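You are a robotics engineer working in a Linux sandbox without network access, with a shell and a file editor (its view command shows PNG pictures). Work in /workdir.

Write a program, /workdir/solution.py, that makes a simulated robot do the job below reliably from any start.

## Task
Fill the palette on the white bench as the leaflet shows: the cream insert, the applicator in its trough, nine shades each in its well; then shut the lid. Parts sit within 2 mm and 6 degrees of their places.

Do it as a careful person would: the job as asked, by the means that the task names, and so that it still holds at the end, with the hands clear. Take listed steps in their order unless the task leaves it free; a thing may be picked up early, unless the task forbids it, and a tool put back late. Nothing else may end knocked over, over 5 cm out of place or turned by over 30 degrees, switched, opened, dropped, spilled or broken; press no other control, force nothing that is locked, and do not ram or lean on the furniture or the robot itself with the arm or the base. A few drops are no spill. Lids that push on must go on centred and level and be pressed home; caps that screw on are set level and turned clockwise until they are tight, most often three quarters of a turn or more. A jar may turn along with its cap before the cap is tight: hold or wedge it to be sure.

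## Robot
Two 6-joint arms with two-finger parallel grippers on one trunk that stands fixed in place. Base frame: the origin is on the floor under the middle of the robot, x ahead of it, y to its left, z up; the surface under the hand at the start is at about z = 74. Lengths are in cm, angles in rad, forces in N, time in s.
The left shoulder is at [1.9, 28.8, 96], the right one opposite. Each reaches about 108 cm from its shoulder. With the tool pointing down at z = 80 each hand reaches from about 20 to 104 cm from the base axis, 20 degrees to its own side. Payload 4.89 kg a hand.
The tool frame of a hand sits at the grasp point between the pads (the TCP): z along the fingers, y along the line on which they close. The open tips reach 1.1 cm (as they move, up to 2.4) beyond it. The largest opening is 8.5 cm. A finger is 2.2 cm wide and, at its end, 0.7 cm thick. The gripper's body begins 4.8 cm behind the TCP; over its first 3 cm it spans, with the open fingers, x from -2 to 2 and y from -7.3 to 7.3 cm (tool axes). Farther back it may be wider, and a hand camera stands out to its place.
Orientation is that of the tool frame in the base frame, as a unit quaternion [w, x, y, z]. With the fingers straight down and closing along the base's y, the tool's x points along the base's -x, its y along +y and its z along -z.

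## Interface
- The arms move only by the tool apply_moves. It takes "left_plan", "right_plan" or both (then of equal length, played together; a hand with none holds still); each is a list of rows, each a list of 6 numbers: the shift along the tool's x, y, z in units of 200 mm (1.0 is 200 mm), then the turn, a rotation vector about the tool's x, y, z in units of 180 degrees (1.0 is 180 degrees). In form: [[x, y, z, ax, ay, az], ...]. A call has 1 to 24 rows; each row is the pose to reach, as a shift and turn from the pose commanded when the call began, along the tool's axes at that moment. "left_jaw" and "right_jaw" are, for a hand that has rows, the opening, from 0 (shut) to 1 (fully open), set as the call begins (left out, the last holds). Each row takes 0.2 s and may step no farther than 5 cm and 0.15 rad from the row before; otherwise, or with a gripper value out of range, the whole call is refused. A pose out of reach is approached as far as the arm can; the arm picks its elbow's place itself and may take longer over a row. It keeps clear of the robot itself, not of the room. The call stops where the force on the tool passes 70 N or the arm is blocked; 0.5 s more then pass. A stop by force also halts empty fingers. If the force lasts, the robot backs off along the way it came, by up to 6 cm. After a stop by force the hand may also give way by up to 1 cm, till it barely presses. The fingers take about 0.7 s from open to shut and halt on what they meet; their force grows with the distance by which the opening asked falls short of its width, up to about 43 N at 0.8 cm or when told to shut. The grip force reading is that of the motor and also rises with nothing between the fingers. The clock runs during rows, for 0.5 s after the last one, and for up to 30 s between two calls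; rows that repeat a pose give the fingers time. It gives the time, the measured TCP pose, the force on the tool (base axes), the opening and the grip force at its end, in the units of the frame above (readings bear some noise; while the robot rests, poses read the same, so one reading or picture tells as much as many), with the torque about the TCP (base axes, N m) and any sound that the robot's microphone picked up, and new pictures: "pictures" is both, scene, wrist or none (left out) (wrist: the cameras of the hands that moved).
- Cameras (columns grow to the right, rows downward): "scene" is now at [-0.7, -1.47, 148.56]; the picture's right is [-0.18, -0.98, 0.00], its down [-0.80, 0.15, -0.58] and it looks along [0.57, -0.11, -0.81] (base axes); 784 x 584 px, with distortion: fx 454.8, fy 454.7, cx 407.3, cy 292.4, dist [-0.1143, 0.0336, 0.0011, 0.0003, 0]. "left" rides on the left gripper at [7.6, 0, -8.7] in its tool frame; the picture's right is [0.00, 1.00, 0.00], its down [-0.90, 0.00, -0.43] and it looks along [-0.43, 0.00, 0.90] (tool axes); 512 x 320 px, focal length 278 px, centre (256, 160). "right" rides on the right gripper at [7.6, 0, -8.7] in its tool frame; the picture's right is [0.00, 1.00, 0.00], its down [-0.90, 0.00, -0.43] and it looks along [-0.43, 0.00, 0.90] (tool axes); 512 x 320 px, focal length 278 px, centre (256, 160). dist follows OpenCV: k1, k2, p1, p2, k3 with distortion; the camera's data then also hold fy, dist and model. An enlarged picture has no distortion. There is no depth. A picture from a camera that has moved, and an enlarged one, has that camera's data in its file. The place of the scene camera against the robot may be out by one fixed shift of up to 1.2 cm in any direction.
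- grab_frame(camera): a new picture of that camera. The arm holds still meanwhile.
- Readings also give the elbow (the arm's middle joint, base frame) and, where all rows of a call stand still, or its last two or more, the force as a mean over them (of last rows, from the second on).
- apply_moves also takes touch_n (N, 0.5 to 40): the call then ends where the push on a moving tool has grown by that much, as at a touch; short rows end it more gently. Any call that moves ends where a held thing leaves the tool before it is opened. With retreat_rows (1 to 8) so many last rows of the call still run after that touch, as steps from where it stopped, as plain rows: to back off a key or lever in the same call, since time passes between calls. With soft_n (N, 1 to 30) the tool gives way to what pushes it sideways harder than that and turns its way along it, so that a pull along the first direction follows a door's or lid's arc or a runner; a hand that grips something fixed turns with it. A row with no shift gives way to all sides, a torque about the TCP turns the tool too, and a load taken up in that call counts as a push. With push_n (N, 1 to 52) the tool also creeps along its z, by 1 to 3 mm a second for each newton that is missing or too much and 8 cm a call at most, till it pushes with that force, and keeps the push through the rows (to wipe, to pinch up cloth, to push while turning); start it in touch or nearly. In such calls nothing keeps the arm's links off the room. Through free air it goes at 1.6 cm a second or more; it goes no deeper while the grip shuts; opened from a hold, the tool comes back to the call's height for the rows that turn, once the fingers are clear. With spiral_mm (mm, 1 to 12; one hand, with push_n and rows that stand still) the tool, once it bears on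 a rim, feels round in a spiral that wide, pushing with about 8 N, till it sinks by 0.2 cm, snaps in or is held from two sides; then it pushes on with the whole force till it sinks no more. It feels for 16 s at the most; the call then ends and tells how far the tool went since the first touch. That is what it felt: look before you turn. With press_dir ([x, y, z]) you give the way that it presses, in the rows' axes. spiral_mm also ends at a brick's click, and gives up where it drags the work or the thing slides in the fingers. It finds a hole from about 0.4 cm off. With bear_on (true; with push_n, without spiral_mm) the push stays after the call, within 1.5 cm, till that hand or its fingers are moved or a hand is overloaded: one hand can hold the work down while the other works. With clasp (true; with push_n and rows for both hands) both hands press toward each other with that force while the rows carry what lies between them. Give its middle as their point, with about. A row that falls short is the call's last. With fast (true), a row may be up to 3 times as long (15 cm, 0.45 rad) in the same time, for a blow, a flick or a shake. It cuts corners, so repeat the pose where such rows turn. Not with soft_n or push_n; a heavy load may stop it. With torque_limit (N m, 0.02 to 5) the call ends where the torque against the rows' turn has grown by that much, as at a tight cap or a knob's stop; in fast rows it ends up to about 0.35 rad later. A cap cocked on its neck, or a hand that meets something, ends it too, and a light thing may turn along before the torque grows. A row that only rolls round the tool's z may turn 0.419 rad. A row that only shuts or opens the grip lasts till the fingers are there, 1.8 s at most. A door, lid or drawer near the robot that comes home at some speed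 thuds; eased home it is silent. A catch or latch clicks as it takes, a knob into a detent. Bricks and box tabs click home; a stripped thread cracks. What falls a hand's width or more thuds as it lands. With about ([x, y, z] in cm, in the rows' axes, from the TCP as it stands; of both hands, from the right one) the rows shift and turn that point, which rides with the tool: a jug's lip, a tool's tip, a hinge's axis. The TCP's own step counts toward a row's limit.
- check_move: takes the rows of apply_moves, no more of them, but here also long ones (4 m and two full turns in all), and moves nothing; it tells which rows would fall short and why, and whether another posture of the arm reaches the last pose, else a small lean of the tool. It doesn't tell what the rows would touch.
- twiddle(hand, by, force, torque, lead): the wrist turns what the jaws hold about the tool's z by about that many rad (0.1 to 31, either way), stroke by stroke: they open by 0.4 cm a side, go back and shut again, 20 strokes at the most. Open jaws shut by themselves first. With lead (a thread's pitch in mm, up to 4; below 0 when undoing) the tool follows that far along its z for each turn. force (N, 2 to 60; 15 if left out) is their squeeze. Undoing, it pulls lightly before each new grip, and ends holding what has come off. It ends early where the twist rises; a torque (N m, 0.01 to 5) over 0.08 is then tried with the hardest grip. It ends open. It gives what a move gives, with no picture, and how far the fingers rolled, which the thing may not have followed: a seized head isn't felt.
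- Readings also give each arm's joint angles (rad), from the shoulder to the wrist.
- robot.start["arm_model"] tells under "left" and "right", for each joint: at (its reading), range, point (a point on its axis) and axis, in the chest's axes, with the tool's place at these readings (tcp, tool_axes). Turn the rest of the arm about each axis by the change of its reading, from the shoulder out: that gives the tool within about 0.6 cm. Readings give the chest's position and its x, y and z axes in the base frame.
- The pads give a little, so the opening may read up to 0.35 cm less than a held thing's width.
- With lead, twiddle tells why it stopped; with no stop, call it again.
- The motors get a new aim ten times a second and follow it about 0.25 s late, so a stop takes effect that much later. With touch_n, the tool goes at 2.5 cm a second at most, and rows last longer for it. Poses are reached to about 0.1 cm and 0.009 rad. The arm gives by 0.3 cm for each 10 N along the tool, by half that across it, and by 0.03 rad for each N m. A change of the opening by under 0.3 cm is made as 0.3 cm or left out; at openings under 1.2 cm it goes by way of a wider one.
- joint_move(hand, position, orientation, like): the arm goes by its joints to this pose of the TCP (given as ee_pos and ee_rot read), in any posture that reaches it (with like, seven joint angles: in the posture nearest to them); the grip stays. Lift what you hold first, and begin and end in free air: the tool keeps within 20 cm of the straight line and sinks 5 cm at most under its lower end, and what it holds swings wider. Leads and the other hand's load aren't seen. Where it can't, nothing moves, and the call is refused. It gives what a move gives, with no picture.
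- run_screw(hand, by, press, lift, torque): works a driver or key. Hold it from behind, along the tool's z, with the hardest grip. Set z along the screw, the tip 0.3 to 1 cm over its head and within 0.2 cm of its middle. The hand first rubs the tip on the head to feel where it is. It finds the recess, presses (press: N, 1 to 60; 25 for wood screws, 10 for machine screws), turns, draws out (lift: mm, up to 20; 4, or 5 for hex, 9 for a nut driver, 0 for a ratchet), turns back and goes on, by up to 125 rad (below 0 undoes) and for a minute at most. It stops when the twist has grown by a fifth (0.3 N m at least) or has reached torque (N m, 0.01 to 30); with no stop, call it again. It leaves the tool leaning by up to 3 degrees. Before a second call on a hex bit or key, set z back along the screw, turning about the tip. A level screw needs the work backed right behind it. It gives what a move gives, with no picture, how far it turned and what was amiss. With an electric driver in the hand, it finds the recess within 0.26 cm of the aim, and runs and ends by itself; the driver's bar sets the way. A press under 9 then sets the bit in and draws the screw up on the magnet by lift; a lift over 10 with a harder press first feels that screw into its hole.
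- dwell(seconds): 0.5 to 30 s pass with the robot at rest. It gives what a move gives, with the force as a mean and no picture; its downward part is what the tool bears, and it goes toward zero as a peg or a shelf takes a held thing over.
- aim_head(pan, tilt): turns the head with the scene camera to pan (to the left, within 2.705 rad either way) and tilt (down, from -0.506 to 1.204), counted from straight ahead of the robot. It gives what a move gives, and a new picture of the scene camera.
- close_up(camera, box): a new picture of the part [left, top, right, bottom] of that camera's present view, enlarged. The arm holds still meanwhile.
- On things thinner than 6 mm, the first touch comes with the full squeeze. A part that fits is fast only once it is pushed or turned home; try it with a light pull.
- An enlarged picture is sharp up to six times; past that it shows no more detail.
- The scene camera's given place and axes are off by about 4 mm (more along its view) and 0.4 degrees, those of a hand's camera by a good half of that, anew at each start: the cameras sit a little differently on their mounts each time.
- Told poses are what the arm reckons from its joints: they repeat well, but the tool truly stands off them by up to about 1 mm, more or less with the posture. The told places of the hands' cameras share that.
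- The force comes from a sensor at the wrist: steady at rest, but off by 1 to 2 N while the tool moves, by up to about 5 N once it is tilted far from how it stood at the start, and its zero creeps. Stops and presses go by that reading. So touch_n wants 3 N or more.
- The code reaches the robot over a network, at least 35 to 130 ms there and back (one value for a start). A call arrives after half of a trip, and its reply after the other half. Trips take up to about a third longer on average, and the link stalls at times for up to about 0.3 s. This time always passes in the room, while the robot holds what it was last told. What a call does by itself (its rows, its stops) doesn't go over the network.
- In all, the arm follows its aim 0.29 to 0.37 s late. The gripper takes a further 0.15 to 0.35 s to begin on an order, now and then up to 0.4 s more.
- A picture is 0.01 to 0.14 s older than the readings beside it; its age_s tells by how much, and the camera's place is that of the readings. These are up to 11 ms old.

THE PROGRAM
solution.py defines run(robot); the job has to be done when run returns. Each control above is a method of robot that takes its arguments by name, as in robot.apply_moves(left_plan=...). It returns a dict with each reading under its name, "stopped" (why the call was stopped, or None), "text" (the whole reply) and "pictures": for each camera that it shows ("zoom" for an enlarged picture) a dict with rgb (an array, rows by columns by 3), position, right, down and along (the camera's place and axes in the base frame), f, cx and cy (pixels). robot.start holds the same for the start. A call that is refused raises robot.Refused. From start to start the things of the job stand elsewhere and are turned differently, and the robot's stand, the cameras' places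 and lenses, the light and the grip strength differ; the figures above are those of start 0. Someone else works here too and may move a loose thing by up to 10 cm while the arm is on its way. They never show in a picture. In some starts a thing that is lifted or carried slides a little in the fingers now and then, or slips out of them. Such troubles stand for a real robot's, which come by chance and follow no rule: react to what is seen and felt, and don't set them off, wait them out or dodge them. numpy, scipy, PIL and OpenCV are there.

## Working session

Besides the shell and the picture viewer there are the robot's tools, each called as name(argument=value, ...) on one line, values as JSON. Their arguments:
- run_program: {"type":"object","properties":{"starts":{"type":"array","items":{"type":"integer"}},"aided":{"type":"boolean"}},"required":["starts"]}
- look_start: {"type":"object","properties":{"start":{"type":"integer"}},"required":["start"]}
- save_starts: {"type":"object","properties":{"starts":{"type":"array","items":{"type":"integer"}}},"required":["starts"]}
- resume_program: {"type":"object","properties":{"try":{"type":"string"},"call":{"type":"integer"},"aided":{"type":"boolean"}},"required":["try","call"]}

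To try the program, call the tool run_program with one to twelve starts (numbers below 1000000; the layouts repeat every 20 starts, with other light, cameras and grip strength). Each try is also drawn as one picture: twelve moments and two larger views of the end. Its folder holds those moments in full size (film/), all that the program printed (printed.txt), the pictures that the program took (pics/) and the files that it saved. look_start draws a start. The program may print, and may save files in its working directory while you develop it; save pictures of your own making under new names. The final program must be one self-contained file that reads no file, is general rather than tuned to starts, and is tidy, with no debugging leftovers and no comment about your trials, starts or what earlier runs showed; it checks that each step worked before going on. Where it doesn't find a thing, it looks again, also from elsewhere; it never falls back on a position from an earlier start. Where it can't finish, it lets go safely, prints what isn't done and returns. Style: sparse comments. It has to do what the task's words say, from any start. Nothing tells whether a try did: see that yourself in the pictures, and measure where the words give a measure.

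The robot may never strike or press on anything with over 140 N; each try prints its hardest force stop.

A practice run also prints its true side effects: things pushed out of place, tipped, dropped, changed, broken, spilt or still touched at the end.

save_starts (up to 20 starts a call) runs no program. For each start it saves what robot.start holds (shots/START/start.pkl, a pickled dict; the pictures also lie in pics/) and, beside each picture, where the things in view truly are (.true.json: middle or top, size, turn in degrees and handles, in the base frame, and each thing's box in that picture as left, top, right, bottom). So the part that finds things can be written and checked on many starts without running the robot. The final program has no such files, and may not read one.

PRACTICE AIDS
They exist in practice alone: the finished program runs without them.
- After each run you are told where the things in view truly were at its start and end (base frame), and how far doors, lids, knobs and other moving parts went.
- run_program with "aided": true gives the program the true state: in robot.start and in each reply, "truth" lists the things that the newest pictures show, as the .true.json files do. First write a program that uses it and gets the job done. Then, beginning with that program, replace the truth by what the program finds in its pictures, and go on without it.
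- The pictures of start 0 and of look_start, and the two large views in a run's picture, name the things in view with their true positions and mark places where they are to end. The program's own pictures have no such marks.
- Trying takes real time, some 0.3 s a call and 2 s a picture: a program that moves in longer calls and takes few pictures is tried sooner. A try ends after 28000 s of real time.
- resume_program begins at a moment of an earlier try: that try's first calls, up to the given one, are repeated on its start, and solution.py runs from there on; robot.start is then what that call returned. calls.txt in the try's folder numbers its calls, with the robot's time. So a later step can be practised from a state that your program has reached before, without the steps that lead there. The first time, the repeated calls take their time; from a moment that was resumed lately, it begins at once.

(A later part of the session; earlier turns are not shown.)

```bash
cd /workdir && sed -n 310,470p src/c_job.py
```

```text
    def slide_palette(self, hand, shift):
        """Draws the palette over the bench with the fingertips on its front wall."""
        self.measure_palette(hand)
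        start, self.shaken = self.palette.p, True
        if self.touch_front(hand, 0.0) is not None:
            hand.go(hand.aim.moved(-0.2 * UP))
            hand.go(hand.aim.moved(shift), step=0.4, rest=1)
            self.seen["palette"] = self.palette.moved(shift)
        self.measure_palette(hand)
        self.drawn += (self.palette.p - start) * [1, 1, 0]

    def make_room(self, hand, has_room, attempt):
        """Draws the palette away from its lid's side, to where `has_room` is true of it."""
        away = spin(UP * (0, 1.0, -1.0)[attempt % 3]) @ -self.palette.R[:, 1]
        needed = (d for d in np.arange(1, 8, 0.5) if has_room(self.palette.moved(away * d)))
        self.slide_palette(hand, away * (next(needed, 4.0) + 0.3))

    def measure(self, part, views, guesses, spread=FREE, reach=0.3, slack=0.03):
        """A loose part's pose, which may be tilted, and how well it fits."""
        fits = [fit(facing, part.outline, guess, spread, reach, slack) for guess in guesses
                if (facing := [view for view in views if view.faces(guess)])]
        fits = [(part.upright(pose), share) for pose, share in fits
                if part not in PANS or any(part.likeness(view, pose) for view in views)]
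        pose, share = best_of(fits + [(None, 0.0)])
        if part is INSERT and 0.4 < share < 0.9:
            # The wells repeat, so a fit that is one well off looks nearly right.
            return best_of([fit(views, part.outline, pose.advanced(well), spread, reach, slack)
                            for well in WELLS.values()])
        return pose, share

    def locate(self, hand, part, yaw, closely):
        """Measures a part from over the lid, if need be from several sides. Gives the views that show it."""
        centre, size = self.seen[part.name].p, max(part.half)
        if not closely:
            view = self.look_down(hand, centre, yaw, size + 2.8, past=4 - size * 0.6)
            match = part.spot(view, centre, 2.8, self.avoided(part))
            if match and match[0] > 0.6:
                pose, share = fit([view], part.outline, match[1], (0.3, 0.3, 1.0, 0.01, 0.01, 0.1))
                if share > 0.6:
                    self.seen[part.name] = part.upright(pose)
                    return [view]
        centre = np.array([*centre[:2], hand.rim])
        views = [self.look_down(hand, centre, turn, size + 4.5, past=-2) for turn in hand.sides]
        guesses = [Pose(view.at_height(match[1].p, hand.rim + height), match[1].R)
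                   for view, leaning in itertools.product(views, (False, True))
                   if (match := part.spot(view, centre, 4.5, self.avoided(part), leaning))
                   for height in (-0.7, -0.1, 0.5)]
        pose, share = self.measure(part, views, guesses)
        if share < part.agreement:
            return []
        self.seen[part.name] = pose
        return views

    def on_perch(self, hand, part, view, pose):
        """The finer pose of a part that rests in its tray as it should, else the pose as it is."""
        if not self.is_perched(hand, part, pose):
            return pose
        start = Pose.level(view.at_height(pose.p, hand.rim + part.perch), pose.yaw)
        level, share = fit([view], part.outline, start, LEVEL, 0.15)
        return level if share > 0.6 else pose

    def is_sunk(self, hand, part, pose):
        """Whether a part lies down in its place, where the fingers can't take it."""
        place = self.place_of(hand, part)
        if part is APPLICATOR:
            return apart(pose.p, place.p) < 0.6 and pose.p[2] < hand.rim and pose.tilt < 0.04
        return apart(pose.p, place.p) < 0.12 and pose.p[2] + part.half[0] * pose.tilt < place.p[2] + 0.19

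    def pick(self, part, fumbled):
        """Finds a part and grips it. Gives the hand and the part's pose in it."""
        shifts, missed, self.false_leads = 0, [], []
        if part.name not in self.seen:
            self.search(part)
        last_seen, failures = self.seen[part.name].p, 0
        for attempt in range(16):
            hand = self.hand_for(self.seen[part.name].p)
            options, views = self.grips(hand, part, self.seen[part.name], self.palette), []
            if options or fumbled:
                views = self.locate(hand, part, options[0].yaw if options else 0.0, fumbled or attempt > 2)
                failures = 0 if views else failures + 1
                if not views:
                    self.false_leads += [(part.name, self.seen[part.name].p)] * (failures > 1)
                    if not self.look_around(hand, part, last_seen):
                        self.search(part)
                    continue
                last_seen = self.seen[part.name].p
                options = self.grips(hand, part, self.seen[part.name], self.palette, missed, views)
            pose = self.seen[part.name]
            if fumbled and self.is_sunk(hand, part, pose):
                return hand, None
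            if not options:
                self.make_room(hand, lambda palette: self.grips(hand, part, pose, palette, missed, views), shifts)
                shifts += 1
                continue
            top = max(part.corners(pose)[:, 2].max(), hand.rim + 0.5)
            above = tips_at(np.array([*pose.p[:2], top + 1.5]), options[0].yaw, part.opening)
            if not self.fly(hand, above, width=part.opening):
                self.measure_palette(hand)
                continue
            near = hand.look(pose.p, max(part.half) + 1)
            if near.faces(pose):
                pose, share = self.measure(part, [*views, near], [pose])
                if share < 0.65 or fit([near], part.outline, pose, LEVEL, 0.15)[1] < 0.5:
                    continue
                self.seen[part.name] = pose = self.on_perch(hand, part, near, pose)
            options = self.grips(hand, part, pose, self.palette, missed, views)
            options = [goal for goal in options if abs(goal.yaw - above.yaw) < 0.3]
            if options:
                missed.append(options[0])
                if held := self.grip(hand, part, pose, options[0], 0.24 if len(missed) < 4 else 0.12):
                    return hand, held
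        raise Stuck(f"the {part.name} can't be picked up")

    def grip(self, hand, part, pose, goal, least):
        """Takes a part if the fingertips get at least that far down its sides. Gives its pose in the hand."""
        above = goal.advanced(UP * (part.depth + 0.5 + np.sin(min(pose.tilt, 0.6))))
        hand.go(above.at_height(max(above.p[2], hand.aim.p[2])), above)
        hand.feel_to(goal)
        raised = 0.0 if part.leans_much(pose) else pose.tilt
        if hand.pose.local(pose.p)[2] + raised + tip_reach(part.width) > least:
            hand.set_jaw(part.squeeze)
            if hand.holds(part):
                held = hand.pose.inverse() @ pose
                held = Pose.leaning([held.p[0], hand.middle, held.p[2]], 0, held.swing)
                return self.in_hand(hand, hand.look_at_load(part), part, held, GRIPPED)
            hand.set_jaw(part.opening)
        return None

    # ------------------------------------------------------------ putting in

    def in_hand(self, hand, view, part, held, spread):
        """Measures the held part anew. Once gripped, it can only slide down or tip in the fingers."""
        expected = hand.pose @ held
        pose, share = fit([view], part.held_outline, expected, spread, 0.25)
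        if share < 0.6:
            starts = [expected.moved(-slide * UP).nudged(np.r_[0, 0, 0, 0, lean, 0])
                      for slide in (0.2, 0.5, -0.2) for lean in (0, -0.3, 0.3)]
            spread = (*spread[:4], 0.15, spread[5])
            pose, share = best_of([fit([view], part.held_outline, start, spread, 0.25) for start in starts])
            if share < 0.7:
                return held
        held = hand.pose.inverse() @ pose
        hand.middles.append(held.p[1])
        return Pose([held.p[0], hand.middle, held.p[2]], held.R)

    def find_place(self, hand, view, part):
        """Measures a part's place on the edges around it. None if they aren't where they were."""
        base = INSERT if part in PANS else PALETTE
        expected = self.place_of(hand, base)
        pose, share = fit([view], base.outline, expected, LEVEL)
        if share < 0.92:
            starts = [expected.advanced(shift) for shift in grid(*[(0, -0.35, 0.35)] * 2)]
            pose, share = best_of([fit([view], base.outline, start, LEVEL) for start in starts])
        if share < (0.85 if base is INSERT else 0.65):
            return None
        return pose @ expected.inverse() @ self.place_of(hand, part)

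    def follow(self, hand, part, place):
        """Takes note of where the palette stands, from where a part's place was found."""
        self.seen["palette"] = mean_pose([place @ self.place_of(hand, part).inverse() @ self.place_of(hand, PALETTE)])
```

```bash
cd /workdir && sed -n 1,300p src/a_vision.py
```

```text
"""Fills the eyeshadow palette as its leaflet shows and shuts the lid. Lengths in cm, angles in rad."""
import copy
import itertools

import cv2
import numpy as np
from scipy import fft, ndimage
from scipy.optimize import least_squares
from scipy.spatial.transform import Rotation

UP = np.array([0.0, 0.0, 1.0])
QUARTER = np.pi / 2
BENCH = 74.0
NO_BOXES = np.empty((0, 2, 3))

# The leaflet's rows, from the hinge toward the trough.
LEAFLET = [["ivory", "peach", "lemon"], ["pink", "coral", "marigold"], ["lilac", "berry", "cocoa"]]

# Each shade's shape, hue with its leeway (degrees), saturation, and brightness over that of the tray.
SHADES = {
    "ivory": ("square", 40, 25, (0.0, 0.4), (1.6, 99)),
    "peach": ("round", 26, 9, (0.45, 0.88), (1.45, 99)),
    "lemon": ("square", 52, 10, (0.55, 1.01), (1.2, 99)),
    "pink": ("square", -8, 14, (0.3, 0.7), (1.2, 99)),
    "coral": ("round", 3, 7, (0.55, 1.01), (1.45, 99)),
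    "marigold": ("square", 33, 8, (0.8, 1.01), (1.2, 99)),
    "lilac": ("square", -92, 25, (0.2, 0.65), (1.2, 99)),
    "berry": ("round", -34, 20, (0.6, 1.01), (0.7, 99)),
    "cocoa": ("round", 19, 9, (0.45, 1.01), (0.4, 1.45)),
}

# The palette's frame lies in the middle of its rim's plane, with y toward the hinge.
PALETTE_HALF = (6.2, 7.25)
PALETTE_HEIGHT = 1.2
POCKET_Y, POCKET_HALF, POCKET_DEPTH = 1.05, 5.5, 0.48
TROUGH_Y, TROUGH_HALF = -5.75, 0.8
HINGE_Y, LID_LENGTH, LID_OPEN, LID_SHUT_HEIGHT = 7.2, 14.5, np.radians(140), 0.4
INSERT_HALF, INSERT_THICK, WELL_HALF, PITCH = 5.45, 0.3, 1.36, 3.4
PAN_HALF, POWDER_HALF, PAN_THICK = 1.3, 1.245, 0.35
STICK_RADIUS, HANDLE_HALF, FERRULE_END, STICK_HALF = 0.35, 2.62, 3.63, 5.05
WELLS = {shade: np.array([(column - 1) * PITCH, (1 - row) * PITCH, 0.0])
         for row, shades in enumerate(LEAFLET) for column, shade in enumerate(shades)}


# ---------------------------------------------------------------- geometry

def wrap(angle, period=2 * np.pi):
    return (angle + period / 2) % period - period / 2


def spin(vector):
    return Rotation.from_rotvec(vector).as_matrix()


def apart(a, b):
    return float(np.hypot(*(a - b)[:2]))


def grid(xs, ys):
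    return np.array([[x, y, 0.0] for x in xs for y in ys])


class Pose:
    def __init__(self, place, axes):
        self.p, self.R = np.array(place, float), np.array(axes, float)

    @classmethod
    def level(cls, place, yaw):
        return cls(place, spin(UP * yaw))

    @classmethod
    def leaning(cls, place, yaw, swing):
        return cls(place, spin(swing) @ spin(UP * yaw))

    def __call__(self, points):
        return self.p + np.asarray(points, float) @ self.R.T

    def __matmul__(self, other):
        return Pose(self(other.p), self.R @ other.R)

    def local(self, points):
        return (points - self.p) @ self.R

    def inverse(self):
        return Pose(-self.p @ self.R, self.R.T)

    def nudged(self, change):
        """Shifted and turned along its own axes."""
        return Pose(self(change[:3]), self.R @ spin(change[3:]))

    def advanced(self, shift):
        """Shifted along its own axes."""
        return Pose(self(shift), self.R)

    def moved(self, shift):
        return Pose(self.p + shift, self.R)

    def at_height(self, z):
        return Pose([*self.p[:2], z], self.R)

    def change_to(self, other):
        return np.r_[self.local(other.p), Rotation.from_matrix(self.R.T @ other.R).as_rotvec()]

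    @property
    def yaw(self):
        return float(np.arctan2(self.R[1, 0] - self.R[0, 1], self.R[0, 0] + self.R[1, 1]))

    @property
    def swing(self):
        """The turn about a level axis that is left when the yaw is taken out."""
        return Rotation.from_matrix(self.R @ spin(-UP * self.yaw)).as_rotvec()

    @property
    def tilt(self):
        return float(np.arccos(np.clip(self.R[2, 2], -1, 1)))


def mean_pose(poses):
    yaw = np.angle(sum(np.exp(1j * pose.yaw) for pose in poses))
    return Pose.level(np.mean([pose.p for pose in poses], 0), yaw)


def inside_boxes(points, boxes):
    """How far points lie outside the nearest box; boxes are pairs of low and high corners."""
    points = points[..., None, :]
    return np.maximum(boxes[:, 0] - points, points - boxes[:, 1]).max(-1).min(-1)


def behind_boxes(eye, points, boxes):
    ray = points[..., None, :] - eye
    ray = np.where(np.abs(ray) < 1e-9, 1e-9, ray)
    a, b = (boxes[:, 0] - eye) / ray, (boxes[:, 1] - eye) / ray
    enter, leave = np.minimum(a, b).max(-1), np.maximum(a, b).min(-1)
    return ((enter < leave) & (enter < 1) & (leave > 0)).any(-1)


# ---------------------------------------------------------------- pictures

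def white_of(rgb):
    """The colour cast: the commonest tint among the bright pixels."""
    pixels = rgb[::3, ::3].reshape(-1, 3).astype(float)
    pixels = pixels[(pixels.max(1) < 250) & (pixels.min(1) > 30)]
    if len(pixels) < 50:
        return np.ones(3)
    tint = np.log(pixels) - np.log(pixels).mean(1, keepdims=True)
    weight = pixels.min(1) ** 2
    mode = np.average(tint, 0, weight)
    for spread in (0.2, 0.1, 0.05, 0.05):
        mode = np.average(tint, 0, weight * np.exp(-((tint - mode) ** 2).sum(1) / (2 * spread ** 2)) + 1e-9)
    return np.exp(mode)


def hue_saturation(rgb):
    hsv = cv2.cvtColor(np.asarray(rgb, np.float32).reshape(1, -1, 3), cv2.COLOR_RGB2HSV)[0]
    return wrap(hsv[:, 0], 360), hsv[:, 1]


class View:
    """A picture with its camera; `boxes`, in the frame `tool`, hide what lies behind them."""

    def __init__(self, picture, white=None, mount=np.zeros(6), tool=None, boxes=None):
        self.white = white_of(picture["rgb"]) if white is None else white
        self.image = (picture["rgb"] / self.white).astype(np.float32)
        self.told = Pose(picture["position"], np.array([picture[k] for k in ("right", "down", "along")]).T)
        self.camera = self.told.nudged(mount)
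        self.focal, self.centre = picture["f"], np.array([picture["cx"], picture["cy"]]) - 0.5
        self.tool, self.boxes = tool, boxes
        self.brightest = np.percentile(self.image[::4, ::4].min(-1), 90)
        self.searches = {}

    def pixels(self, points):
        q = self.camera.local(points)
        return self.focal * q[..., :2] / np.maximum(q[..., 2:], 1e-3) + self.centre

    def density(self, point):
        return self.focal / np.linalg.norm(point - self.camera.p)

    def shows(self, points):
        pixels = self.pixels(points)
        seen = ((pixels > 1) & (pixels < np.array(self.image.shape[1::-1]) - 2)).all(-1)
        if self.boxes is not None:
            seen &= ~behind_boxes(self.tool.local(self.camera.p), self.tool.local(points), self.boxes)
        return seen

    def colours(self, points, blur=0.0):
        image = cv2.GaussianBlur(self.image, (0, 0), blur) if blur > 0.4 else self.image
        pixels = self.pixels(points).astype(np.float32)
        rows = pixels.reshape(-1, pixels.shape[-2], 2)
        found = cv2.remap(image, rows[..., 0], rows[..., 1], cv2.INTER_LINEAR, borderMode=cv2.BORDER_REPLICATE)
        return found.reshape(*pixels.shape[:-1], 3)

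    def hidden_by(self, boxes):
        view = copy.copy(self)
        view.boxes, view.searches = np.r_[self.boxes, boxes], {}
        return view

    def faces(self, pose):
        sight = pose.local(self.camera.p)
        return sight[2] > 0.4 * np.linalg.norm(sight)

    def visible_colours(self, points):
        return self.colours(points)[self.shows(points)]

    def roughness(self, points):
        """For those of the points that show: 0 on bare ground, up to 1 at the edge of anything."""
        around = points[:, None] + grid(*[(-0.05, 0.05)] * 2)
        logs = np.log(self.colours(around, 0.07 * self.density(points[0])) + 12)
        return np.minimum(np.linalg.norm(np.ptp(logs, axis=1), axis=-1) / 0.15, 1)[self.shows(points)]

    def at_height(self, point, z):
        """Where the ray through a point comes to that height."""
        ray = point - self.camera.p
        return self.camera.p + ray * (z - self.camera.p[2]) / ray[2]

    def on_plane(self, pixels, pose, camera=None, height=0.0):
        """Where the pixels' rays come to that height in a pose's frame."""
        camera = camera or self.camera
        rays = np.c_[(pixels - self.centre) / self.focal, np.ones(len(pixels))] @ camera.R.T @ pose.R
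        eye = pose.local(camera.p)
        return eye + rays * ((height - eye[2]) / rays[:, 2])[:, None]


# ---------------------------------------------------------------- outlines

SAMPLES = 9
EDGE_SWELL = 0.015


def edge(start, end, normal, wall, piece, height=0.0):
    """A straight top edge in pieces; its normal points off the face, over a wall that deep."""
    start, end = np.array([*start, height]), np.array([*end, height])
    count = max(1, round(np.linalg.norm(end - start) / piece))
    points = np.linspace(start, end, count * SAMPLES).reshape(count, SAMPLES, 3)
    return [(row, np.tile([*normal, 0.0], (SAMPLES, 1)), wall) for row in points]


def rectangle(middle, half, outward, wall, piece, corner=0.2):
    pieces = []
    for axis, sign in itertools.product((0, 1), (-1, 1)):
        normal = np.eye(2)[axis] * sign
        along = np.eye(2)[1 - axis] * (half[1 - axis] - corner)
        foot = np.array(middle[:2]) + normal * half[axis]
        pieces += edge(foot - along, foot + along, normal * outward, wall, piece)
    return pieces


def circle(radius, wall, count):
    angles = np.linspace(0, 2 * np.pi, count * SAMPLES, endpoint=False).reshape(count, SAMPLES)
    normals = np.stack([np.cos(angles), np.sin(angles), 0 * angles], -1)
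    return [(row * radius, row, wall) for row in normals]


class Outline:
    """Edge pieces, with `contrast`, which rates the colour profiles taken across them."""

    def __init__(self, pieces, contrast):
        self.points, self.normals, self.walls = (np.array(column) for column in zip(*pieces))
        self.contrast = contrast


def orange_ends(profiles):
    return -np.gradient(profiles[..., 0] - profiles[..., 2], axis=-1)


def cream_ends(profiles):
    return -np.gradient(profiles.mean(-1), axis=-1) / 5


def colour_changes(profiles):
    slope = np.gradient(profiles, axis=-2)
    grey = slope.mean(-1, keepdims=True)
    return np.sqrt(((slope - grey) ** 2).sum(-1) + 0.4 * grey[..., 0] ** 2)


def tint_changes(profiles):
    """Rises where the colour departs from that of the face, whatever the shading."""
    tint = profiles[:, :4].mean(1, keepdims=True) + 1e-3
    tint /= np.linalg.norm(tint, axis=-1, keepdims=True)
    foreign = np.linalg.norm(profiles - (profiles * tint).sum(-1, keepdims=True) * tint, axis=-1)
    ceiling = np.linalg.norm(profiles[:, :4].mean(1), axis=-1, keepdims=True) + 40
    return np.gradient(np.minimum(foreign, ceiling), axis=-1)


def trace(view, pose, outline, reach):
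    """Finds, within reach of each piece, the first clear edge met on the way off the face."""
    density = view.density(pose.p)
    step = max(0.5 / density, reach / 40)
    offsets = np.arange(-reach - 2 * step, reach + 2.5 * step, step)
    middle, normal = outline.points[:, SAMPLES // 2], outline.normals[:, SAMPLES // 2]
    eye = pose.local(view.camera.p)
    wall_shown = np.maximum(((eye - middle) * normal).sum(1) * outline.walls / eye[2], 0)
    points = pose(outline.points[:, :, None] + outline.normals[:, :, None] * offsets[:, None])
    usable = view.shows(pose(outline.points[:, ::SAMPLES // 2])).all(1)
    ranked = np.sort(view.colours(points), axis=1)
    profiles = ndimage.gaussian_filter1d(ranked[:, 2:-2].mean(1), max(0.7, 0.012 / step), axis=1)
    strength = outline.contrast(profiles) / (step * density) * view.shows(points[:, SAMPLES // 2])
    inner = strength[:, 1:-1]
    peaks = (inner >= strength[:, :-2]) & (inner > strength[:, 2:]) & (strength[:, 2:] != 0)
    peaks &= inner > np.maximum(0.4 * inner.max(1, keepdims=True), 0.5)
    found = np.flatnonzero(usable & peaks.any(1))
```

```bash
cd /workdir && sed -n 300,572p src/a_vision.py
```

```text
    found = np.flatnonzero(usable & peaks.any(1))
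    at = peaks[found].argmax(1) + 1
    before, top, after = (strength[found, at + k] for k in (-1, 0, 1))
    shift = offsets[at] + step * 0.5 * (before - after) / (before - 2 * top + after)
    pixels = view.pixels(pose(middle[found] + normal[found] * shift[:, None]))
    scale = np.sqrt(0.012 ** 2 + (0.4 / density) ** 2 + wall_shown[found] ** 2)
    return Trace(view, pixels, middle[found], normal[found], scale, int(usable.sum()))


class Trace:
    def __init__(self, view, pixels, points, normals, scale, sought):
        self.view, self.pixels, self.points, self.normals = view, pixels, points, normals
        self.scale, self.sought = scale, sought

    def misfit(self, pose, camera=None, swell=0.0):
        seen = self.view.on_plane(self.pixels, pose, camera, self.points[:, 2])
        return (((seen - self.points) * self.normals).sum(1) - swell) / self.scale


def solve(misfit, spread, start, leeway):
    """Robust least squares over parameters that are zero but for `spread`."""
    spread = np.asarray(spread, float)

    def residuals(scaled):
        errors = misfit(scaled * spread)
        return np.r_[np.sign(errors) * leeway * np.sqrt(np.log1p((errors / leeway) ** 2)), scaled]

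    return least_squares(residuals, start / spread, method="lm", xtol=1e-4, ftol=1e-4).x * spread


def fit(views, outline, guess, spread, reach=0.3, slack=0.03):
    """Refines a pose on the edges in the views, whose cameras may stand off by `slack`.

    Gives the pose with the share of edges that agree.
    """
    slacks = [slack] * (2 * len(views)) if len(views) > 1 else []

    def poses(values):
        pose = guess.nudged(values[:6])
        return [pose.moved([x, y, 0]) for x, y in values[7:].reshape(-1, 2)] or [pose]

    def misfits(values):
        return [t.misfit(pose, swell=values[6]) for t, pose in zip(traces, poses(values))]

    change = np.zeros(7 + len(slacks))
    for distance, leeway in ((reach, 8), (reach * 0.7, 4), (0.12, 2), (0.1, 1.5)):
        traces = [trace(view, pose, outline, max(distance, 3 / view.density(pose.p)))
                  for view, pose in zip(views, poses(change))]
        change = solve(lambda values: np.concatenate(misfits(values)), (*spread, EDGE_SWELL, *slacks), change, leeway)
    agreeing = [t.normals[np.abs(misfit) < 2.5] for t, misfit in zip(traces, misfits(change))]
    normals = np.concatenate(agreeing)[:, :2]
    pinned = np.linalg.eigvalsh(normals.T @ normals)[0] > 1.5
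    return guess.nudged(change[:6]), len(normals) / sum(t.sought for t in traces) if pinned else 0.0


def calibrate(views, outline, guess):
    """Finds the camera's true seat on the hand from views of one level outline at a known height."""
    traces = []
    for view, start in views:
        pose, _ = fit([view], outline, start, (0.3, 0.3, 0.4, 0.01, 0.01, 0.03), 0.4)
        traces.append(trace(view, pose, outline, max(0.1, 3 / view.density(pose.p))))

    def misfit(values):
        pose = guess.nudged(np.r_[values[6:8], 0, 0, 0, values[8]])
        return np.concatenate([t.misfit(pose, t.view.told.nudged(values[:6])) for t in traces])

    values = np.zeros(9)
    for leeway in (20, 4, 1.5):
        values = solve(misfit, (0.3, 0.3, 0.3, 0.006, 0.006, 0.006, 1, 1, 0.1), values, leeway)
    share = np.sum(np.abs(misfit(values)) < 2.5) / max(1, sum(t.sought for t in traces))
    return values[:6], guess.nudged(np.r_[values[6:8], 0, 0, 0, values[8]]), share


# ---------------------------------------------------------------- searching a picture

def candidates(view, outline, centre, radius, turns, density, count):
    """Poses near `centre` at which the picture's edges run along the outline, best first."""
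    size = np.abs(outline.points).max() * np.sqrt(2)
    cells = fft.next_fast_len(int(2 * (radius + size) * density) + 2)
    axis = (np.arange(cells) - cells // 2) / density
    points = centre + np.stack([*np.meshgrid(axis, axis, indexing="ij"), np.zeros((cells, cells))], -1)
    plan = np.log(view.colours(points, 0.5 * view.density(centre) / density) + 12)
    plan = cv2.GaussianBlur(plan, (0, 0), 0.8)
    slope = np.gradient(plan, axis=0) + 1j * np.gradient(plan, axis=1)
    grey = slope.mean(-1, keepdims=True)
    slope = np.concatenate([2 * (slope - grey), grey], -1)
    seen = cv2.resize(view.shows(points[::2, ::2]).astype(np.float32), (cells, cells))
    field = (slope ** 2).sum(-1) / ((np.abs(slope) ** 2).sum(-1) + 0.03 ** 2)
    spectrum = fft.fft2((field * seen).astype(np.complex64))
    edges = outline.points.reshape(-1, 3)
    ahead = edges + 0.01 * np.cross(UP, outline.normals.reshape(-1, 3))
    plane, scores = Pose.level(centre, 0), []
    for turn in turns:
        places, next_places = (view.on_plane(view.pixels(centre + a @ turn.T), plane) @ [density, density * 1j, 0]
                               for a in (edges, ahead))
        template = np.zeros((cells, cells), np.complex64)
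        at = np.round(places.real).astype(int) % cells, np.round(places.imag).astype(int) % cells
        np.add.at(template, at, -np.exp(2j * np.angle(next_places - places)) / len(places))
        scores.append(fft.ifft2(spectrum * fft.fft2(template).conj()).real)
    scores = np.array(scores) * (np.abs(points - centre).max(-1) <= radius)
    peaks = np.argwhere((scores > 0.2) & (scores == ndimage.maximum_filter(scores, (3, 5, 5), mode="wrap")))
    peaks = sorted(map(tuple, peaks), key=lambda peak: -scores[peak])[:count]
    return [(float(scores[peak]), Pose(points[peak[1:]], turns[peak[0]])) for peak in peaks]


def share_of(colours, hue, hue_range, low, high=1.01):
    if len(colours) == 0:
        return 0.0
    hues, saturations = hue_saturation(colours)
    hue_fits = (np.abs(wrap(hues - hue, 360)) < hue_range) | (saturations < 0.16)
    return float(np.mean(hue_fits & (saturations >= low) & (saturations < high)))


def tray_around(view, points):
    """The brightness at the points if they lie on a dark tray, else None."""
    colours = view.visible_colours(points)
    if len(colours) < len(points) / 3:
        return None
    colour = np.median(colours, 0)
    return colour.mean() if colour.mean() < 0.65 * view.brightest and np.ptp(colour) < 0.25 * colour.max() else None


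class Part:
    """What can be searched for: an outline, the turns at which it repeats and a test of its colours.

    A part's frame lies on its top (the applicator's on its axis). `perch` is that frame's height over the
    palette's rim while the part rests in its tray, `depth` how far below the frame the fingertips take it,
    `shifts` how far off its middle they may, and `agreement` the share of its edges that a true find shows.
    """

    leans = (0.15, 0.3)

    def spot(self, view, centre, radius, avoid=(), leaning=False):
        """The best match in the picture as (score, pose), or None."""
        key = (id(self.outline), *centre, radius, leaning)
        if key not in view.searches:
            swings = [lean * np.array([np.cos(a), np.sin(a), 0]) for lean in self.leans
                      for a in np.linspace(0, 2 * np.pi, int(4 + 10 * lean), endpoint=False)] if leaning else [0 * UP]
            turns = [spin(swing) @ spin(UP * k * self.period / self.turns)
                     for swing in swings if not leaning or view.faces(Pose(centre, spin(swing)))
                     for k in range(self.turns)]
            view.searches[key] = candidates(view, self.outline, centre, radius, turns, self.density, 150)
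        rated = [(score * self.likeness(view, pose), pose) for score, pose in view.searches[key]
                 if all(apart(pose.p, place) > 1.5 for place in avoid)]
        best = max(rated, key=lambda match: match[0], default=(0, None))
        return best if best[0] > self.least else None

    @property
    def held_outline(self):
        return self.outline

    def upright(self, pose):
        """The pose without any turn that the part's shape doesn't show."""
        return pose

    def leans_much(self, pose):
        return pose.tilt * self.half[0] > 0.2

    @property
    def blocks(self):
        """The middle and half size of each solid piece."""
        return [((0, 0), self.half)]

    def corners(self, pose):
        return np.array([pose(list(itertools.product((x - a, x + a), (y - b, y + b), self.heights)))
                         for (x, y), (a, b) in self.blocks]).reshape(-1, 3)

    def boxes(self, pose):
        corners = self.corners(pose).reshape(-1, 8, 3)
        return np.stack([corners.min(1) - 0.1, corners.max(1) + 0.1], 1)


class Palette(Part):
    name, period, turns, density, least = "palette", 2 * np.pi, 90, 3.5, 0.35
    half = PALETTE_HALF
    outline = Outline(edge((-5.9, -7.25), (5.9, -7.25), (0, -1), PALETTE_HEIGHT, 1.3)
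                      + edge((-6.2, -6.9), (-6.2, 6.5), (-1, 0), PALETTE_HEIGHT, 1.3)
                      + edge((6.2, -6.9), (6.2, 6.5), (1, 0), PALETTE_HEIGHT, 1.3)
                      + rectangle((0, POCKET_Y), (POCKET_HALF, POCKET_HALF), -1, POCKET_DEPTH, 1.3, 0.4)
                      + rectangle((0, TROUGH_Y), (POCKET_HALF, TROUGH_HALF), -1, 0.8, 1.3, 0.4),
                      orange_ends)

    def rim_share(self, view, pose):
        rim = np.r_[grid((-5.85, 5.85), np.linspace(-6.5, 6.5, 14)), grid(np.linspace(-5, 5, 11), (-6.9, -4.7, 6.9))]
        return share_of(view.visible_colours(pose(rim)), 24, 13, 0.5)

    def likeness(self, view, pose):
        trough = grid(np.linspace(-5, 5, 11), TROUGH_Y + np.linspace(-0.6, 0.6, 7))
        green = share_of(view.visible_colours(pose(trough)), 110, 50, 0.25)
        shown = view.shows(pose(self.outline.points[:, 0])).mean()
        return self.rim_share(view, pose) * min(1.0, 0.58 + green / 0.25) / max(0.6, shown)


def well_edges(middles, piece):
    return [part for middle in middles
            for part in rectangle(middle, (WELL_HALF, WELL_HALF), -1, INSERT_THICK, piece)]


class Insert(Part):
    name, period, turns, density, least = "insert", QUARTER, 30, 6, 0.3
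    half, heights = (INSERT_HALF, INSERT_HALF), (-INSERT_THICK, 0.0)
    width, opening, squeeze, loose, depth, perch = 2 * (PITCH - WELL_HALF), 4.8, 3.65, 4.5, 0.65, 0.4
    shifts, agreement = (0.0, -PITCH, PITCH), 0.65
    outline = Outline(well_edges(WELLS.values(), 0.8) + rectangle((0, 0), (INSERT_HALF,) * 2, 1, INSERT_THICK, 1.3),
                      cream_ends)
    ribs = PITCH * np.array([-1.5, -0.5, 0.5, 1.5])
    blocks = [(np.roll([rib, 0], k), np.roll([PITCH / 2 - WELL_HALF, INSERT_HALF], k)) for rib in ribs for k in (0, 1)]

    def likeness(self, view, pose):
        along = np.linspace(-5, 5, 9)
        colours = view.visible_colours(pose(np.r_[grid(self.ribs, along), grid(along, self.ribs)]))
        return share_of(colours, 40, 25, 0.0, 0.5)


class Applicator(Part):
    name, period, turns, density, least = "applicator", np.pi, 45, 8, 0.3
    half, heights = (STICK_HALF, STICK_RADIUS), (-STICK_RADIUS, STICK_RADIUS)
    width, opening, squeeze, loose, depth, perch = 2 * STICK_RADIUS, 2.0, 0.3, 1.3, 0.5, 0.42
    shifts, agreement = (0.0, -1.3, 1.3), 0.55
    pieces = [piece for side in (-1, 1) for piece in
              edge((-2.4, side * STICK_RADIUS), (2.4, side * STICK_RADIUS), (0, side), 0, 0.6)
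              + edge((side * HANDLE_HALF, -0.12), (side * HANDLE_HALF, 0.12), (side, 0), 0, 0.12, 0.34)
              + edge((side * FERRULE_END, -0.12), (side * FERRULE_END, 0.12), (side, 0), 0, 0.12, 0.28)]
    outline, on_dark = Outline(pieces, colour_changes), Outline(pieces, cream_ends)

    def upright(self, pose):
        x, y, z = pose.R[:, 0]
        return Pose(pose.p, spin(UP * np.arctan2(y, x)) @ spin([0, -np.arcsin(z), 0]))

    def likeness(self, view, pose):
        handle, *ends = (view.visible_colours(pose(grid(xs, (-0.1, 0, 0.1)) + 0.2 * UP)) for xs in (
            np.linspace(-2.2, 2.2, 9), (-3.3, -3.1, -2.9), (2.9, 3.1, 3.3), (-4.6, -4.3, -4.0), (4.0, 4.3, 4.6)))
        if min(len(colours) for colours in (handle, *ends)) == 0:
            return 0.0
        copper = min(share_of(ferrule, 28, 16, 0.25) for ferrule in ends[:2])
        dark = max(np.median(tip) for tip in ends[2:]) < 0.45 * np.median(handle)
        on_tray = tray_around(view, pose(grid(np.linspace(-2, 2, 5), (-1.6, 1.6)))) is not None
        return dark * share_of(handle, 40, 25, 0.0, 0.45) * min(1.0, 3 * copper) * (1.0 if on_tray else 0.7)


class Pan(Part):
    density, least, leans, agreement = 10, 0.4, (0.3, 0.55, 0.8, 1.05), 0.8
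    half, heights = (PAN_HALF, PAN_HALF), (-PAN_THICK, 0.0)
    width, opening, squeeze, loose, depth, perch = 2 * PAN_HALF, 3.4, 2.2, 2.68, 0.54, 0.45
    outlines = {"square": Outline(rectangle((0, 0), (POWDER_HALF,) * 2, 1, 0, 0.5), tint_changes),
                "round": Outline(circle(POWDER_HALF, 0, 16), tint_changes)}
    pale = Outline(rectangle((0, 0), ((POWDER_HALF + PAN_HALF) / 2,) * 2, 1, 0, 0.5), colour_changes)

    def __init__(self, name):
        self.name = name
        self.shape, self.hue, self.hue_range, self.saturation, self.over_tray = SHADES[name]
        self.outline = self.pale if name == "ivory" else self.outlines[self.shape]
        self.period, self.turns = (QUARTER, 12) if self.shape == "square" else (0.0, 1)
        self.shifts = (0.0, -0.6, 0.6, -1.1, 1.1) if self.shape == "square" else (0.0, -0.5, 0.5)

    @property
    def held_outline(self):
        return self.outlines[self.shape]

    def likeness(self, view, pose):
        colours = view.visible_colours(pose(grid(*[np.linspace(-0.65, 0.65, 5)] * 2)))
        if len(colours) < 10:
            return 0.0
        colour = np.median(colours, 0)
        if not share_of(colour[None], self.hue, self.hue_range, *self.saturation):
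            return 0.0
        around = pose(self.outline.points[:, 0] + self.outline.normals[:, 0] * 0.45)
        if self.name == "ivory" and colour.max() < 0.8 * np.median(view.colours(around).max(-1)):
            return 0.0
        tray = tray_around(view, pose(self.outline.points[:, 0] * 1.9))
        if tray is None:
            return 0.7
        return float(self.over_tray[0] < colour.max() / tray < self.over_tray[1])
```

```bash
cd /workdir && cat src/d_debug.py exp/base.py exp/e10.py exp/drop.py; cat tr.sh sm.py; ls runs | tail -30
```

```text
# ======== development only
import pickle, functools, time, traceback
np.set_printoptions(suppress=True, linewidth=200, precision=3)
LOG = []; TRUE = {}; OUT = open('trace.txt', 'w'); STATE = dict(calls=0, depth=0)
def _f(v):
    if isinstance(v, Pose): return '<%.2f %.2f %.2f y%.1f t%.3f>' % (*v.p, np.degrees(v.yaw), v.tilt)
    if isinstance(v, (Part, Hand)): return v.name
    if isinstance(v, View): return 'V%s' % getattr(v, 'n', '')
    if isinstance(v, (tuple, list)): return '(' + ' '.join(map(_f, v)) + ')'
    if isinstance(v, (float, np.floating)): return '%.2f' % v
    if isinstance(v, np.ndarray): return str(v.round(3)) if v.size < 8 else 'arr'
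    if isinstance(v, (Job, Outline)): return ''
    return str(v)
def note(*a):
    print('[%d]' % STATE['calls'] + ' ' * STATE['depth'], *map(_f, a), file=OUT, flush=True)
def _wrap(owner, name, before=False):
    raw = owner.__dict__[name] if isinstance(owner, type) else owner[name]
    static = isinstance(raw, staticmethod); fn = raw.__func__ if static else raw
    def w(*a, **k):
        if before: note('>', name, *a)
        STATE['depth'] += 1
        try: r = fn(*a, **k)
        finally: STATE['depth'] -= 1
        note('<', name, *(() if before else a), '->', r); return r
    if isinstance(owner, type): setattr(owner, name, staticmethod(w) if static else w)
    else: owner[name] = w
for n in 'fill search look_around sweep survey prepare make_room shove_home locate roll_home slide_home swing_lid go_over lies_there'.split(): _wrap(Job, n, True)
for n in 'measure measure_palette touch_front on_perch grip in_hand find_place check is_seated press_lid route put_in'.split(): _wrap(Job, n)
_wrap(globals(), 'fit'); _wrap(globals(), 'calibrate'); _wrap(Hand, 'feel_to'); _wrap(Part, 'spot')
_init = View.__init__
def _vinit(self, picture, white=None, mount=np.zeros(6), tool=None, boxes=None):
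    _init(self, picture, white, mount, tool, boxes); self.n = len(LOG)
    LOG.append(dict(pic=dict(picture, rgb=cv2.imencode('.png', picture['rgb'])[1]), white=white, mount=mount, tool=tool and (tool.p, tool.R), boxes=boxes))
View.__init__ = _vinit
def true_of(part):
    key = {'insert': 'well insert'}.get(part.name, part.name)
    for n, o in TRUE.items():
        if key in n: return o
_ih = Job.in_hand
def _in(self, hand, view, part, held, spread):
    r = _ih(self, hand, view, part, held, spread); o = true_of(part)
    if o and part in PANS and spread is SLID:
        ins = true_of(INSERT); yaw = self.palette.yaw
        well = Pose.level(ins['centre'], yaw)(WELLS[part.name])
        note('AIM', hand, part, ((np.array(o['centre']) - well) @ hand.pose.R)[:2], 'tips', hand.tips - hand.rim)
    if o: note('TRUE held', part.name, hand.pose.local(np.array(o['centre']) - UP * sum(part.heights) / 2), 'tilt', o['tilt'], 'est', r)
    return r
Job.in_hand = _in
_settle = Hand.settle
def _s(self, goal, *a):
    c = STATE['calls']; _settle(self, goal, *a); note('settle', STATE['calls'] - c, self.pose.change_to(goal))
Hand.settle = _s
_jaw = Hand.set_jaw
def _j(self, w):
    _jaw(self, w); note('jaw', w, '->', self.width, self.grip, 'lift', self.lift, self.pose)
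Hand.set_jaw = _j
class Spy:
    def __init__(s, r): s.r = r; s.start = r.start; s.Refused = r.Refused
    def __getattr__(s, n):
        def call(**k):
            r = getattr(s.r, n)(**k); STATE['calls'] += 1
            for o in r.get('truth', []): TRUE[o['name']] = o
            h = [l for l in r.get('text', '').splitlines() if 'heard' in l or 'short' in l]
            if h or (r.get('stopped') and 'touch_n' not in k): note('!!', (r.get('stopped') or '')[:110], *[x[:150] for x in h])
            return r
        return call
def _errors():
    pal = TRUE['papaya palette']; ins = true_of(INSERT); out = []
    yaw = np.radians(ins['yaw'] + wrap(pal['yaw'] - ins['yaw'], 90) / 2 + 90 * round((pal['yaw'] - ins['yaw']) / 90))
    F = Pose.level(pal['centre'], yaw)
    for part in [INSERT, APPLICATOR] + PANS:
        o = true_of(part); want = [0, TROUGH_Y, 0.1] if part is APPLICATOR else WELLS.get(part.name, 0) + np.array([0, POCKET_Y, 0.3])
        e = F.local(np.array(o['centre'])) - want
        out.append('%s %.2f%s' % (part.name[:4], np.hypot(*e[:2]), '' if abs(e[2]) < 0.05 else ' z%+.1f' % e[2]))
    return ' '.join(out) + ' pal %s %s' % (pal['centre'][:2], pal['yaw'])
def _end(robot):
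    r = robot.grab_frame(camera='scene')
    if 'truth' in r:
        for o in r['truth']: TRUE[o['name']] = o
        note('END', _errors())
_sl = Job.shut_lid
def _shut(self):
    if TRUE: note('BEFORE LID', _errors())
    _sl(self)
Job.shut_lid = _shut
_run = run
def run(robot):
    try: _run(Spy(robot))
    except Exception: print(traceback.format_exc()[-900:])
    try: _end(robot)
    except Exception as e: note('END failed', e)
    pickle.dump(LOG, open('views.pkl', 'wb'))

# ======== experiment scaffolding
def mk(robot, setup, palette):
    robot = Spy(robot); job = Job(robot)
    for hand in job.hands:
        if hand.name in setup:
            hand.mount, hand.rim, hand.middles = np.array(setup[hand.name][0]), setup[hand.name][1], [setup[hand.name][2]]
        hand.parked = hand.pose.p[2] > 112
    job.seen['palette'] = Pose.level([*palette[:2], 75.16], np.radians(palette[2]))
    return robot, job
def tell(robot, hand, *names):
    r = robot.grab_frame(camera=hand.name)
    return ' | '.join('%s %s t%s y%s' % (n, o['centre'], o.get('tilt'), o.get('yaw')) for n in names for k, o in TRUE.items() if n in k and 'lid' not in k)
S14 = dict(left=([0.062, -0.304, -0.004, -0.001, -0.003, 0.002], 75.16, 0.0), right=([-0.057, 0.112, -0.2, -0.007, 0.003, 0.001], 75.19, 0.12))
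BY = {p.name: p for p in PANS + [INSERT, APPLICATOR, PALETTE]}
def P(x, y, z, yaw): return Pose.level([x, y, z], np.radians(yaw))
_rd = Hand.read
def _read(self, reply):
    _rd(self, reply); self.force = reply[self.name + '_contact_force']
Hand.read = _read
def run(robot):
    try: experiment(robot)
    except Exception: print(traceback.format_exc()[-900:])
    pickle.dump(LOG, open('views.pkl', 'wb'))
SET = dict(right=([-0.145, 0.212, 0.043, 0.002, 0, 0.003], 75.17, 0.0))
def experiment(robot):
    robot, job = mk(robot, SET, (52.6, 2.5, -166))
    hand = job.hands[1]; part = INSERT
    job.seen['insert'] = P(40.43, -2.3, 74.33, 14.1)
    def st(tag): print('  ', tag, 'w %.2f g %.0f F %.1f z %.2f aim %.2f tips %.2f' % (hand.width, hand.grip, hand.lift, hand.pose.p[2], hand.aim.p[2], hand.tips), hand.stopped and 'STOP' or '')
    for name, up, widths in [('as now', 0, [3.65]), ('stepwise', 0, [4.45, 4.1, 3.65]), ('pressed', -0.15, [3.65]), ('raised', 0.1, [3.65]), ('hard', 0, [3.0])]:
        print(name)
        pose = job.seen['insert']
        above = tips_at(pose.p + 1.5 * UP, pose.yaw, part.opening)
        hand.go(above.at_height(max(hand.aim.p[2], above.p[2])), above, width=part.opening, rest=1)
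        near = hand.look(pose.p, 6.5)
        pose, share = fit([near], part.outline, pose, LYING, 0.6); job.seen['insert'] = pose
        above = tips_at(pose.p + 0.6 * UP, pose.yaw, part.opening)
        hand.go(above); hand.settle(above)
        hand.feel_down_to(above.p[2] - 1.4); st('touch')
        if up: hand.go(hand.aim.moved(up * UP), rest=2); st('up')
        for w in widths: hand.set_jaw(w); st('jaw')
        hand.look(pose.p, 3)
        z = hand.aim.p[2]
        hand.go(hand.aim.moved(1.0 * UP), step=0.15, rest=2); st('lifted'); print('  ', tell(robot, hand, 'insert'))
        hand.feel_down_to(z); hand.set_jaw(part.opening); hand.lift_off()

# ======== drop injection
_carry = Job.carry; _dropped = set(); RNG = []
def _dcarry(self, hand, part, held, goal):
    if not RNG: RNG.append(np.random.default_rng(int(self.robot.start['left_ee_pos'][0] * 1000) + SEED))
    rng = RNG[0]
    if part in _dropped or rng.random() > CHANCE:
        _dropped.add(part)
        return _carry(self, hand, part, held, goal)
    _dropped.add(part)
    stops = self.route(hand, goal, np.r_[hand_boxes(hand.width), part.boxes(held)])
    poses = [p for a, b in zip([hand.aim, *stops], stops) for p in between(a, b, 3)]
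    k = int(rng.integers(0, len(poses)))
    for j in range(0, k, 24): hand.play(poses[j:min(k, j + 24)])
    rest = poses[k:k + 3]
    hand.play(rest + rest[-1:] * 2, part.width + 0.35); travel = hand.travel
    for o in self.robot.grab_frame(camera='scene').get('truth', []): TRUE[o['name']] = o
    o = true_of(part); c = np.array(o['centre'])
    note('DROP', part.name, '%d/%d' % (k, len(poses)), 'at', c, 'tilt', o.get('tilt'), 'pal', self.palette.local(c)[:2].round(1), 'hand', hand.pose)
    return False
Job.carry = _dcarry
SEED, CHANCE = 1, 0.6
#!/bin/bash
# tr.sh run from to [all]
if [ -z "$4" ]; then F='< fit|< spot'; else F='^$'; fi
grep -Ev "$F" runs/$1/trace.txt | awk -F'[][]' -v a=${2:-0} -v b=${3:-9999} '$2>=a && $2<=b' | sed 's/   */ /g; s/ t0.000//g' | cut -c1-${W:-170}
"""summary of tries: sm.py 014"""
import sys,glob,re,os
for d in sorted(glob.glob('runs/'+sys.argv[1]+'*'),key=lambda s:int(s.split('start')[-1])):
    if not os.path.exists(d+'/trace.txt'): continue
    out=[];cur=''
    for l in open(d+'/trace.txt'):
        c=l[1:l.index(']')] if l.startswith('[') else '?'
        if m:=re.search(r'> fill\s+(\w+)',l): out.append(' '+m[1][:4]+':')
        elif ' END ' in l or 'BEFORE LID' in l and 0: out.append('\n      '+l.split(']',1)[1].strip())
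        elif m:=re.search(r'DROP \w+ \S+ at \[.* (\S+) *\] tilt (\S+) pal \[ *(\S+) +(\S+) *\]',l): out.append('<z%s t%s %s,%s @%s>'%(m[1],m[2],m[3],m[4],c))
        elif '> shove' in l: out.append('P')
        elif '> roll' in l: out.append('R')
        elif '> slide_home' in l: out.append('L')
        elif '> make_room' in l: out.append('D')
        elif '> search' in l: out.append('S')
        elif '> look_around' in l: out.append('A')
        elif '> sweep' in l: out.append('W')
        elif '> lies_there' in l: out.append('l')
        elif '> go_over' in l: out.append(' OVER:')
        elif '> swing' in l: out.append(' LID:')
        elif '< grip' in l: out.append('g' if 'None' not in l else 'G!')
        elif '< is_seated' in l: out.append('+' if 'True' in l else '-')
        elif '< check' in l and 'None' in l: out.append('?')
        elif '< press_lid' in l: out.append('+' if 'True' in l else '-')
        elif '< find_place' in l and 'None' in l: out.append('f')
        elif '< touch_front' in l and 'None' in l and ' 0.00 ' in l: out.append('t')
        elif 'left the tool' in l: out.append('[LOST@%s]'%c)
        elif '!!' in l: out.append('{%s@%s}'%(l.split('!!')[1].strip()[:38],c))
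        elif m:=re.search(r'in_hand.*<(\S+) \S+ (\S+) y\S+ t(\S+)> -> <(\S+) \S+ (\S+) y\S+ t(\S+)>',l):
            if abs(float(m[2])-float(m[5]))>0.08: out.append('(z%+.2f@%s)'%(float(m[5])-float(m[2]),c))
    print(d[5:],''.join(out))
038_start113
038_start114
038_start116
038_start117
038_start118
038_start119
039_start100
039_start104
039_start106
039_start116
039_start117
039_start118
040_start116
041_start116
042_start100
042_start104
042_start106
042_start116
042_start117
042_start118
043_start104
043_start116
043_start117
043_start118
044_start104
044_start106
044_start116
044_start117
044_start118
045_start116
```

```bash
cd /workdir && ls runs/045_start116 runs/045_start116/pics runs/045_start116/film | head -80; cat runs/045_start116/printed.txt | head -70; cat vw.py
```

```text
runs/045_start116:
calls.txt
film
film.png
pics
printed.txt
solution.py
trace.txt
views.pkl

runs/045_start116/film:
00_0s.png
01_19s.png
02_33s.png
03_57s.png
04_77s.png
05_92s.png
06_118s.png
07_132s.png
08_156s.png
09_184s.png
10_207s.png
11_242s.png

runs/045_start116/pics:
067_zoom.json
067_zoom.png
068_left.json
068_left.png
069_right.json
069_right.png
072_zoom.json
072_zoom.png
079_zoom.json
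079_zoom.png
081_right.json
081_right.png
087_zoom.json
087_zoom.png
103_zoom.json
103_zoom.png
105_right.json
105_right.png
111_zoom.json
111_zoom.png
125_zoom.json
125_zoom.png
127_right.json
127_right.png
133_zoom.json
133_zoom.png
146_zoom.json
146_zoom.png
149_right.json
149_right.png
154_zoom.json
154_zoom.png
167_zoom.json
167_zoom.png
169_right.json
169_right.png
as now
   touch w 4.79 g 0 F 0.4 z 76.11 aim 76.11 tips 73.99 STOP
   jaw w 3.88 g 17 F 8.1 z 76.40 aim 76.26 tips 74.15 
   lifted w 3.09 g 0 F 0.0 z 76.68 aim 76.68 tips 74.34 STOP
   insert [40.4, -2.3, 74.1] t0 y14.0
stepwise
   touch w 4.90 g 0 F 0.4 z 76.12 aim 76.12 tips 74.02 STOP
   jaw w 4.05 g 8 F 1.6 z 76.25 aim 76.19 tips 74.03 
   jaw w 4.11 g 1 F 5.5 z 76.21 aim 76.20 tips 73.99 
   jaw w 3.84 g 18 F 8.8 z 76.45 aim 76.32 tips 74.20 
   lifted w 3.67 g 1 F -0.4 z 76.69 aim 76.69 tips 74.42 STOP
   insert [40.4, -2.3, 74.1] t0 y14.0
pressed
   touch w 4.83 g 0 F 0.6 z 76.10 aim 76.10 tips 73.99 STOP
   up w 4.83 g 0 F 3.0 z 76.10 aim 76.02 tips 73.99 
   jaw w 3.91 g 19 F 10.9 z 76.36 aim 76.19 tips 74.12 
   lifted w 4.15 g 0 F -0.3 z 76.68 aim 76.68 tips 74.47 STOP
   insert [40.4, -2.4, 74.1] t0 y13.0
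raised
   touch w 4.79 g 0 F 0.5 z 76.12 aim 76.12 tips 74.00 STOP
   up w 4.79 g 0 F 0.3 z 76.25 aim 76.23 tips 74.13 
   jaw w 3.67 g 0 F -0.2 z 76.58 aim 76.58 tips 74.31 STOP
   lifted w 3.67 g 0 F -0.5 z 77.59 aim 77.58 tips 75.32 
   insert [40.4, -2.3, 74.1] t0 y13.0
hard
   touch w 4.79 g 0 F 0.3 z 76.12 aim 76.12 tips 74.00 STOP
   jaw w 2.99 g 0 F -0.2 z 76.64 aim 76.64 tips 74.29 STOP
   lifted w 2.99 g 0 F -0.4 z 77.56 aim 77.60 tips 75.21 
   insert [40.4, -2.4, 74.1] t0 y13.0
import sys, pickle, cv2, numpy as np
from PIL import Image, ImageDraw
def show(run, ids, out='/tmp/v.png', cols=3, scale=1.0):
    L = pickle.load(open(f'{run}/views.pkl','rb'))
    ims=[]
    for i in ids:
        im=Image.fromarray(cv2.imdecode(L[i]['pic']['rgb'],1))
        k=512*scale/im.width
        im=im.resize((int(im.width*k),int(im.height*k)),Image.LANCZOS)
        ImageDraw.Draw(im).text((3,3),f'V{i}',fill=(0,255,0)); ims.append(im)
    w=max(i.width for i in ims); h=max(i.height for i in ims)
    W=Image.new('RGB',(w*cols,h*((len(ims)+cols-1)//cols)))
    for k,i in enumerate(ims): W.paste(i,((k%cols)*w,(k//cols)*h))
    W.save(out)
if __name__=='__main__':
    import glob
    run=glob.glob('runs/'+sys.argv[1]+'*')[0] if '_' not in sys.argv[1] else 'runs/'+sys.argv[1]
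    show(run,[int(a) for a in sys.argv[4:]],cols=int(sys.argv[2]),scale=float(sys.argv[3]))
```

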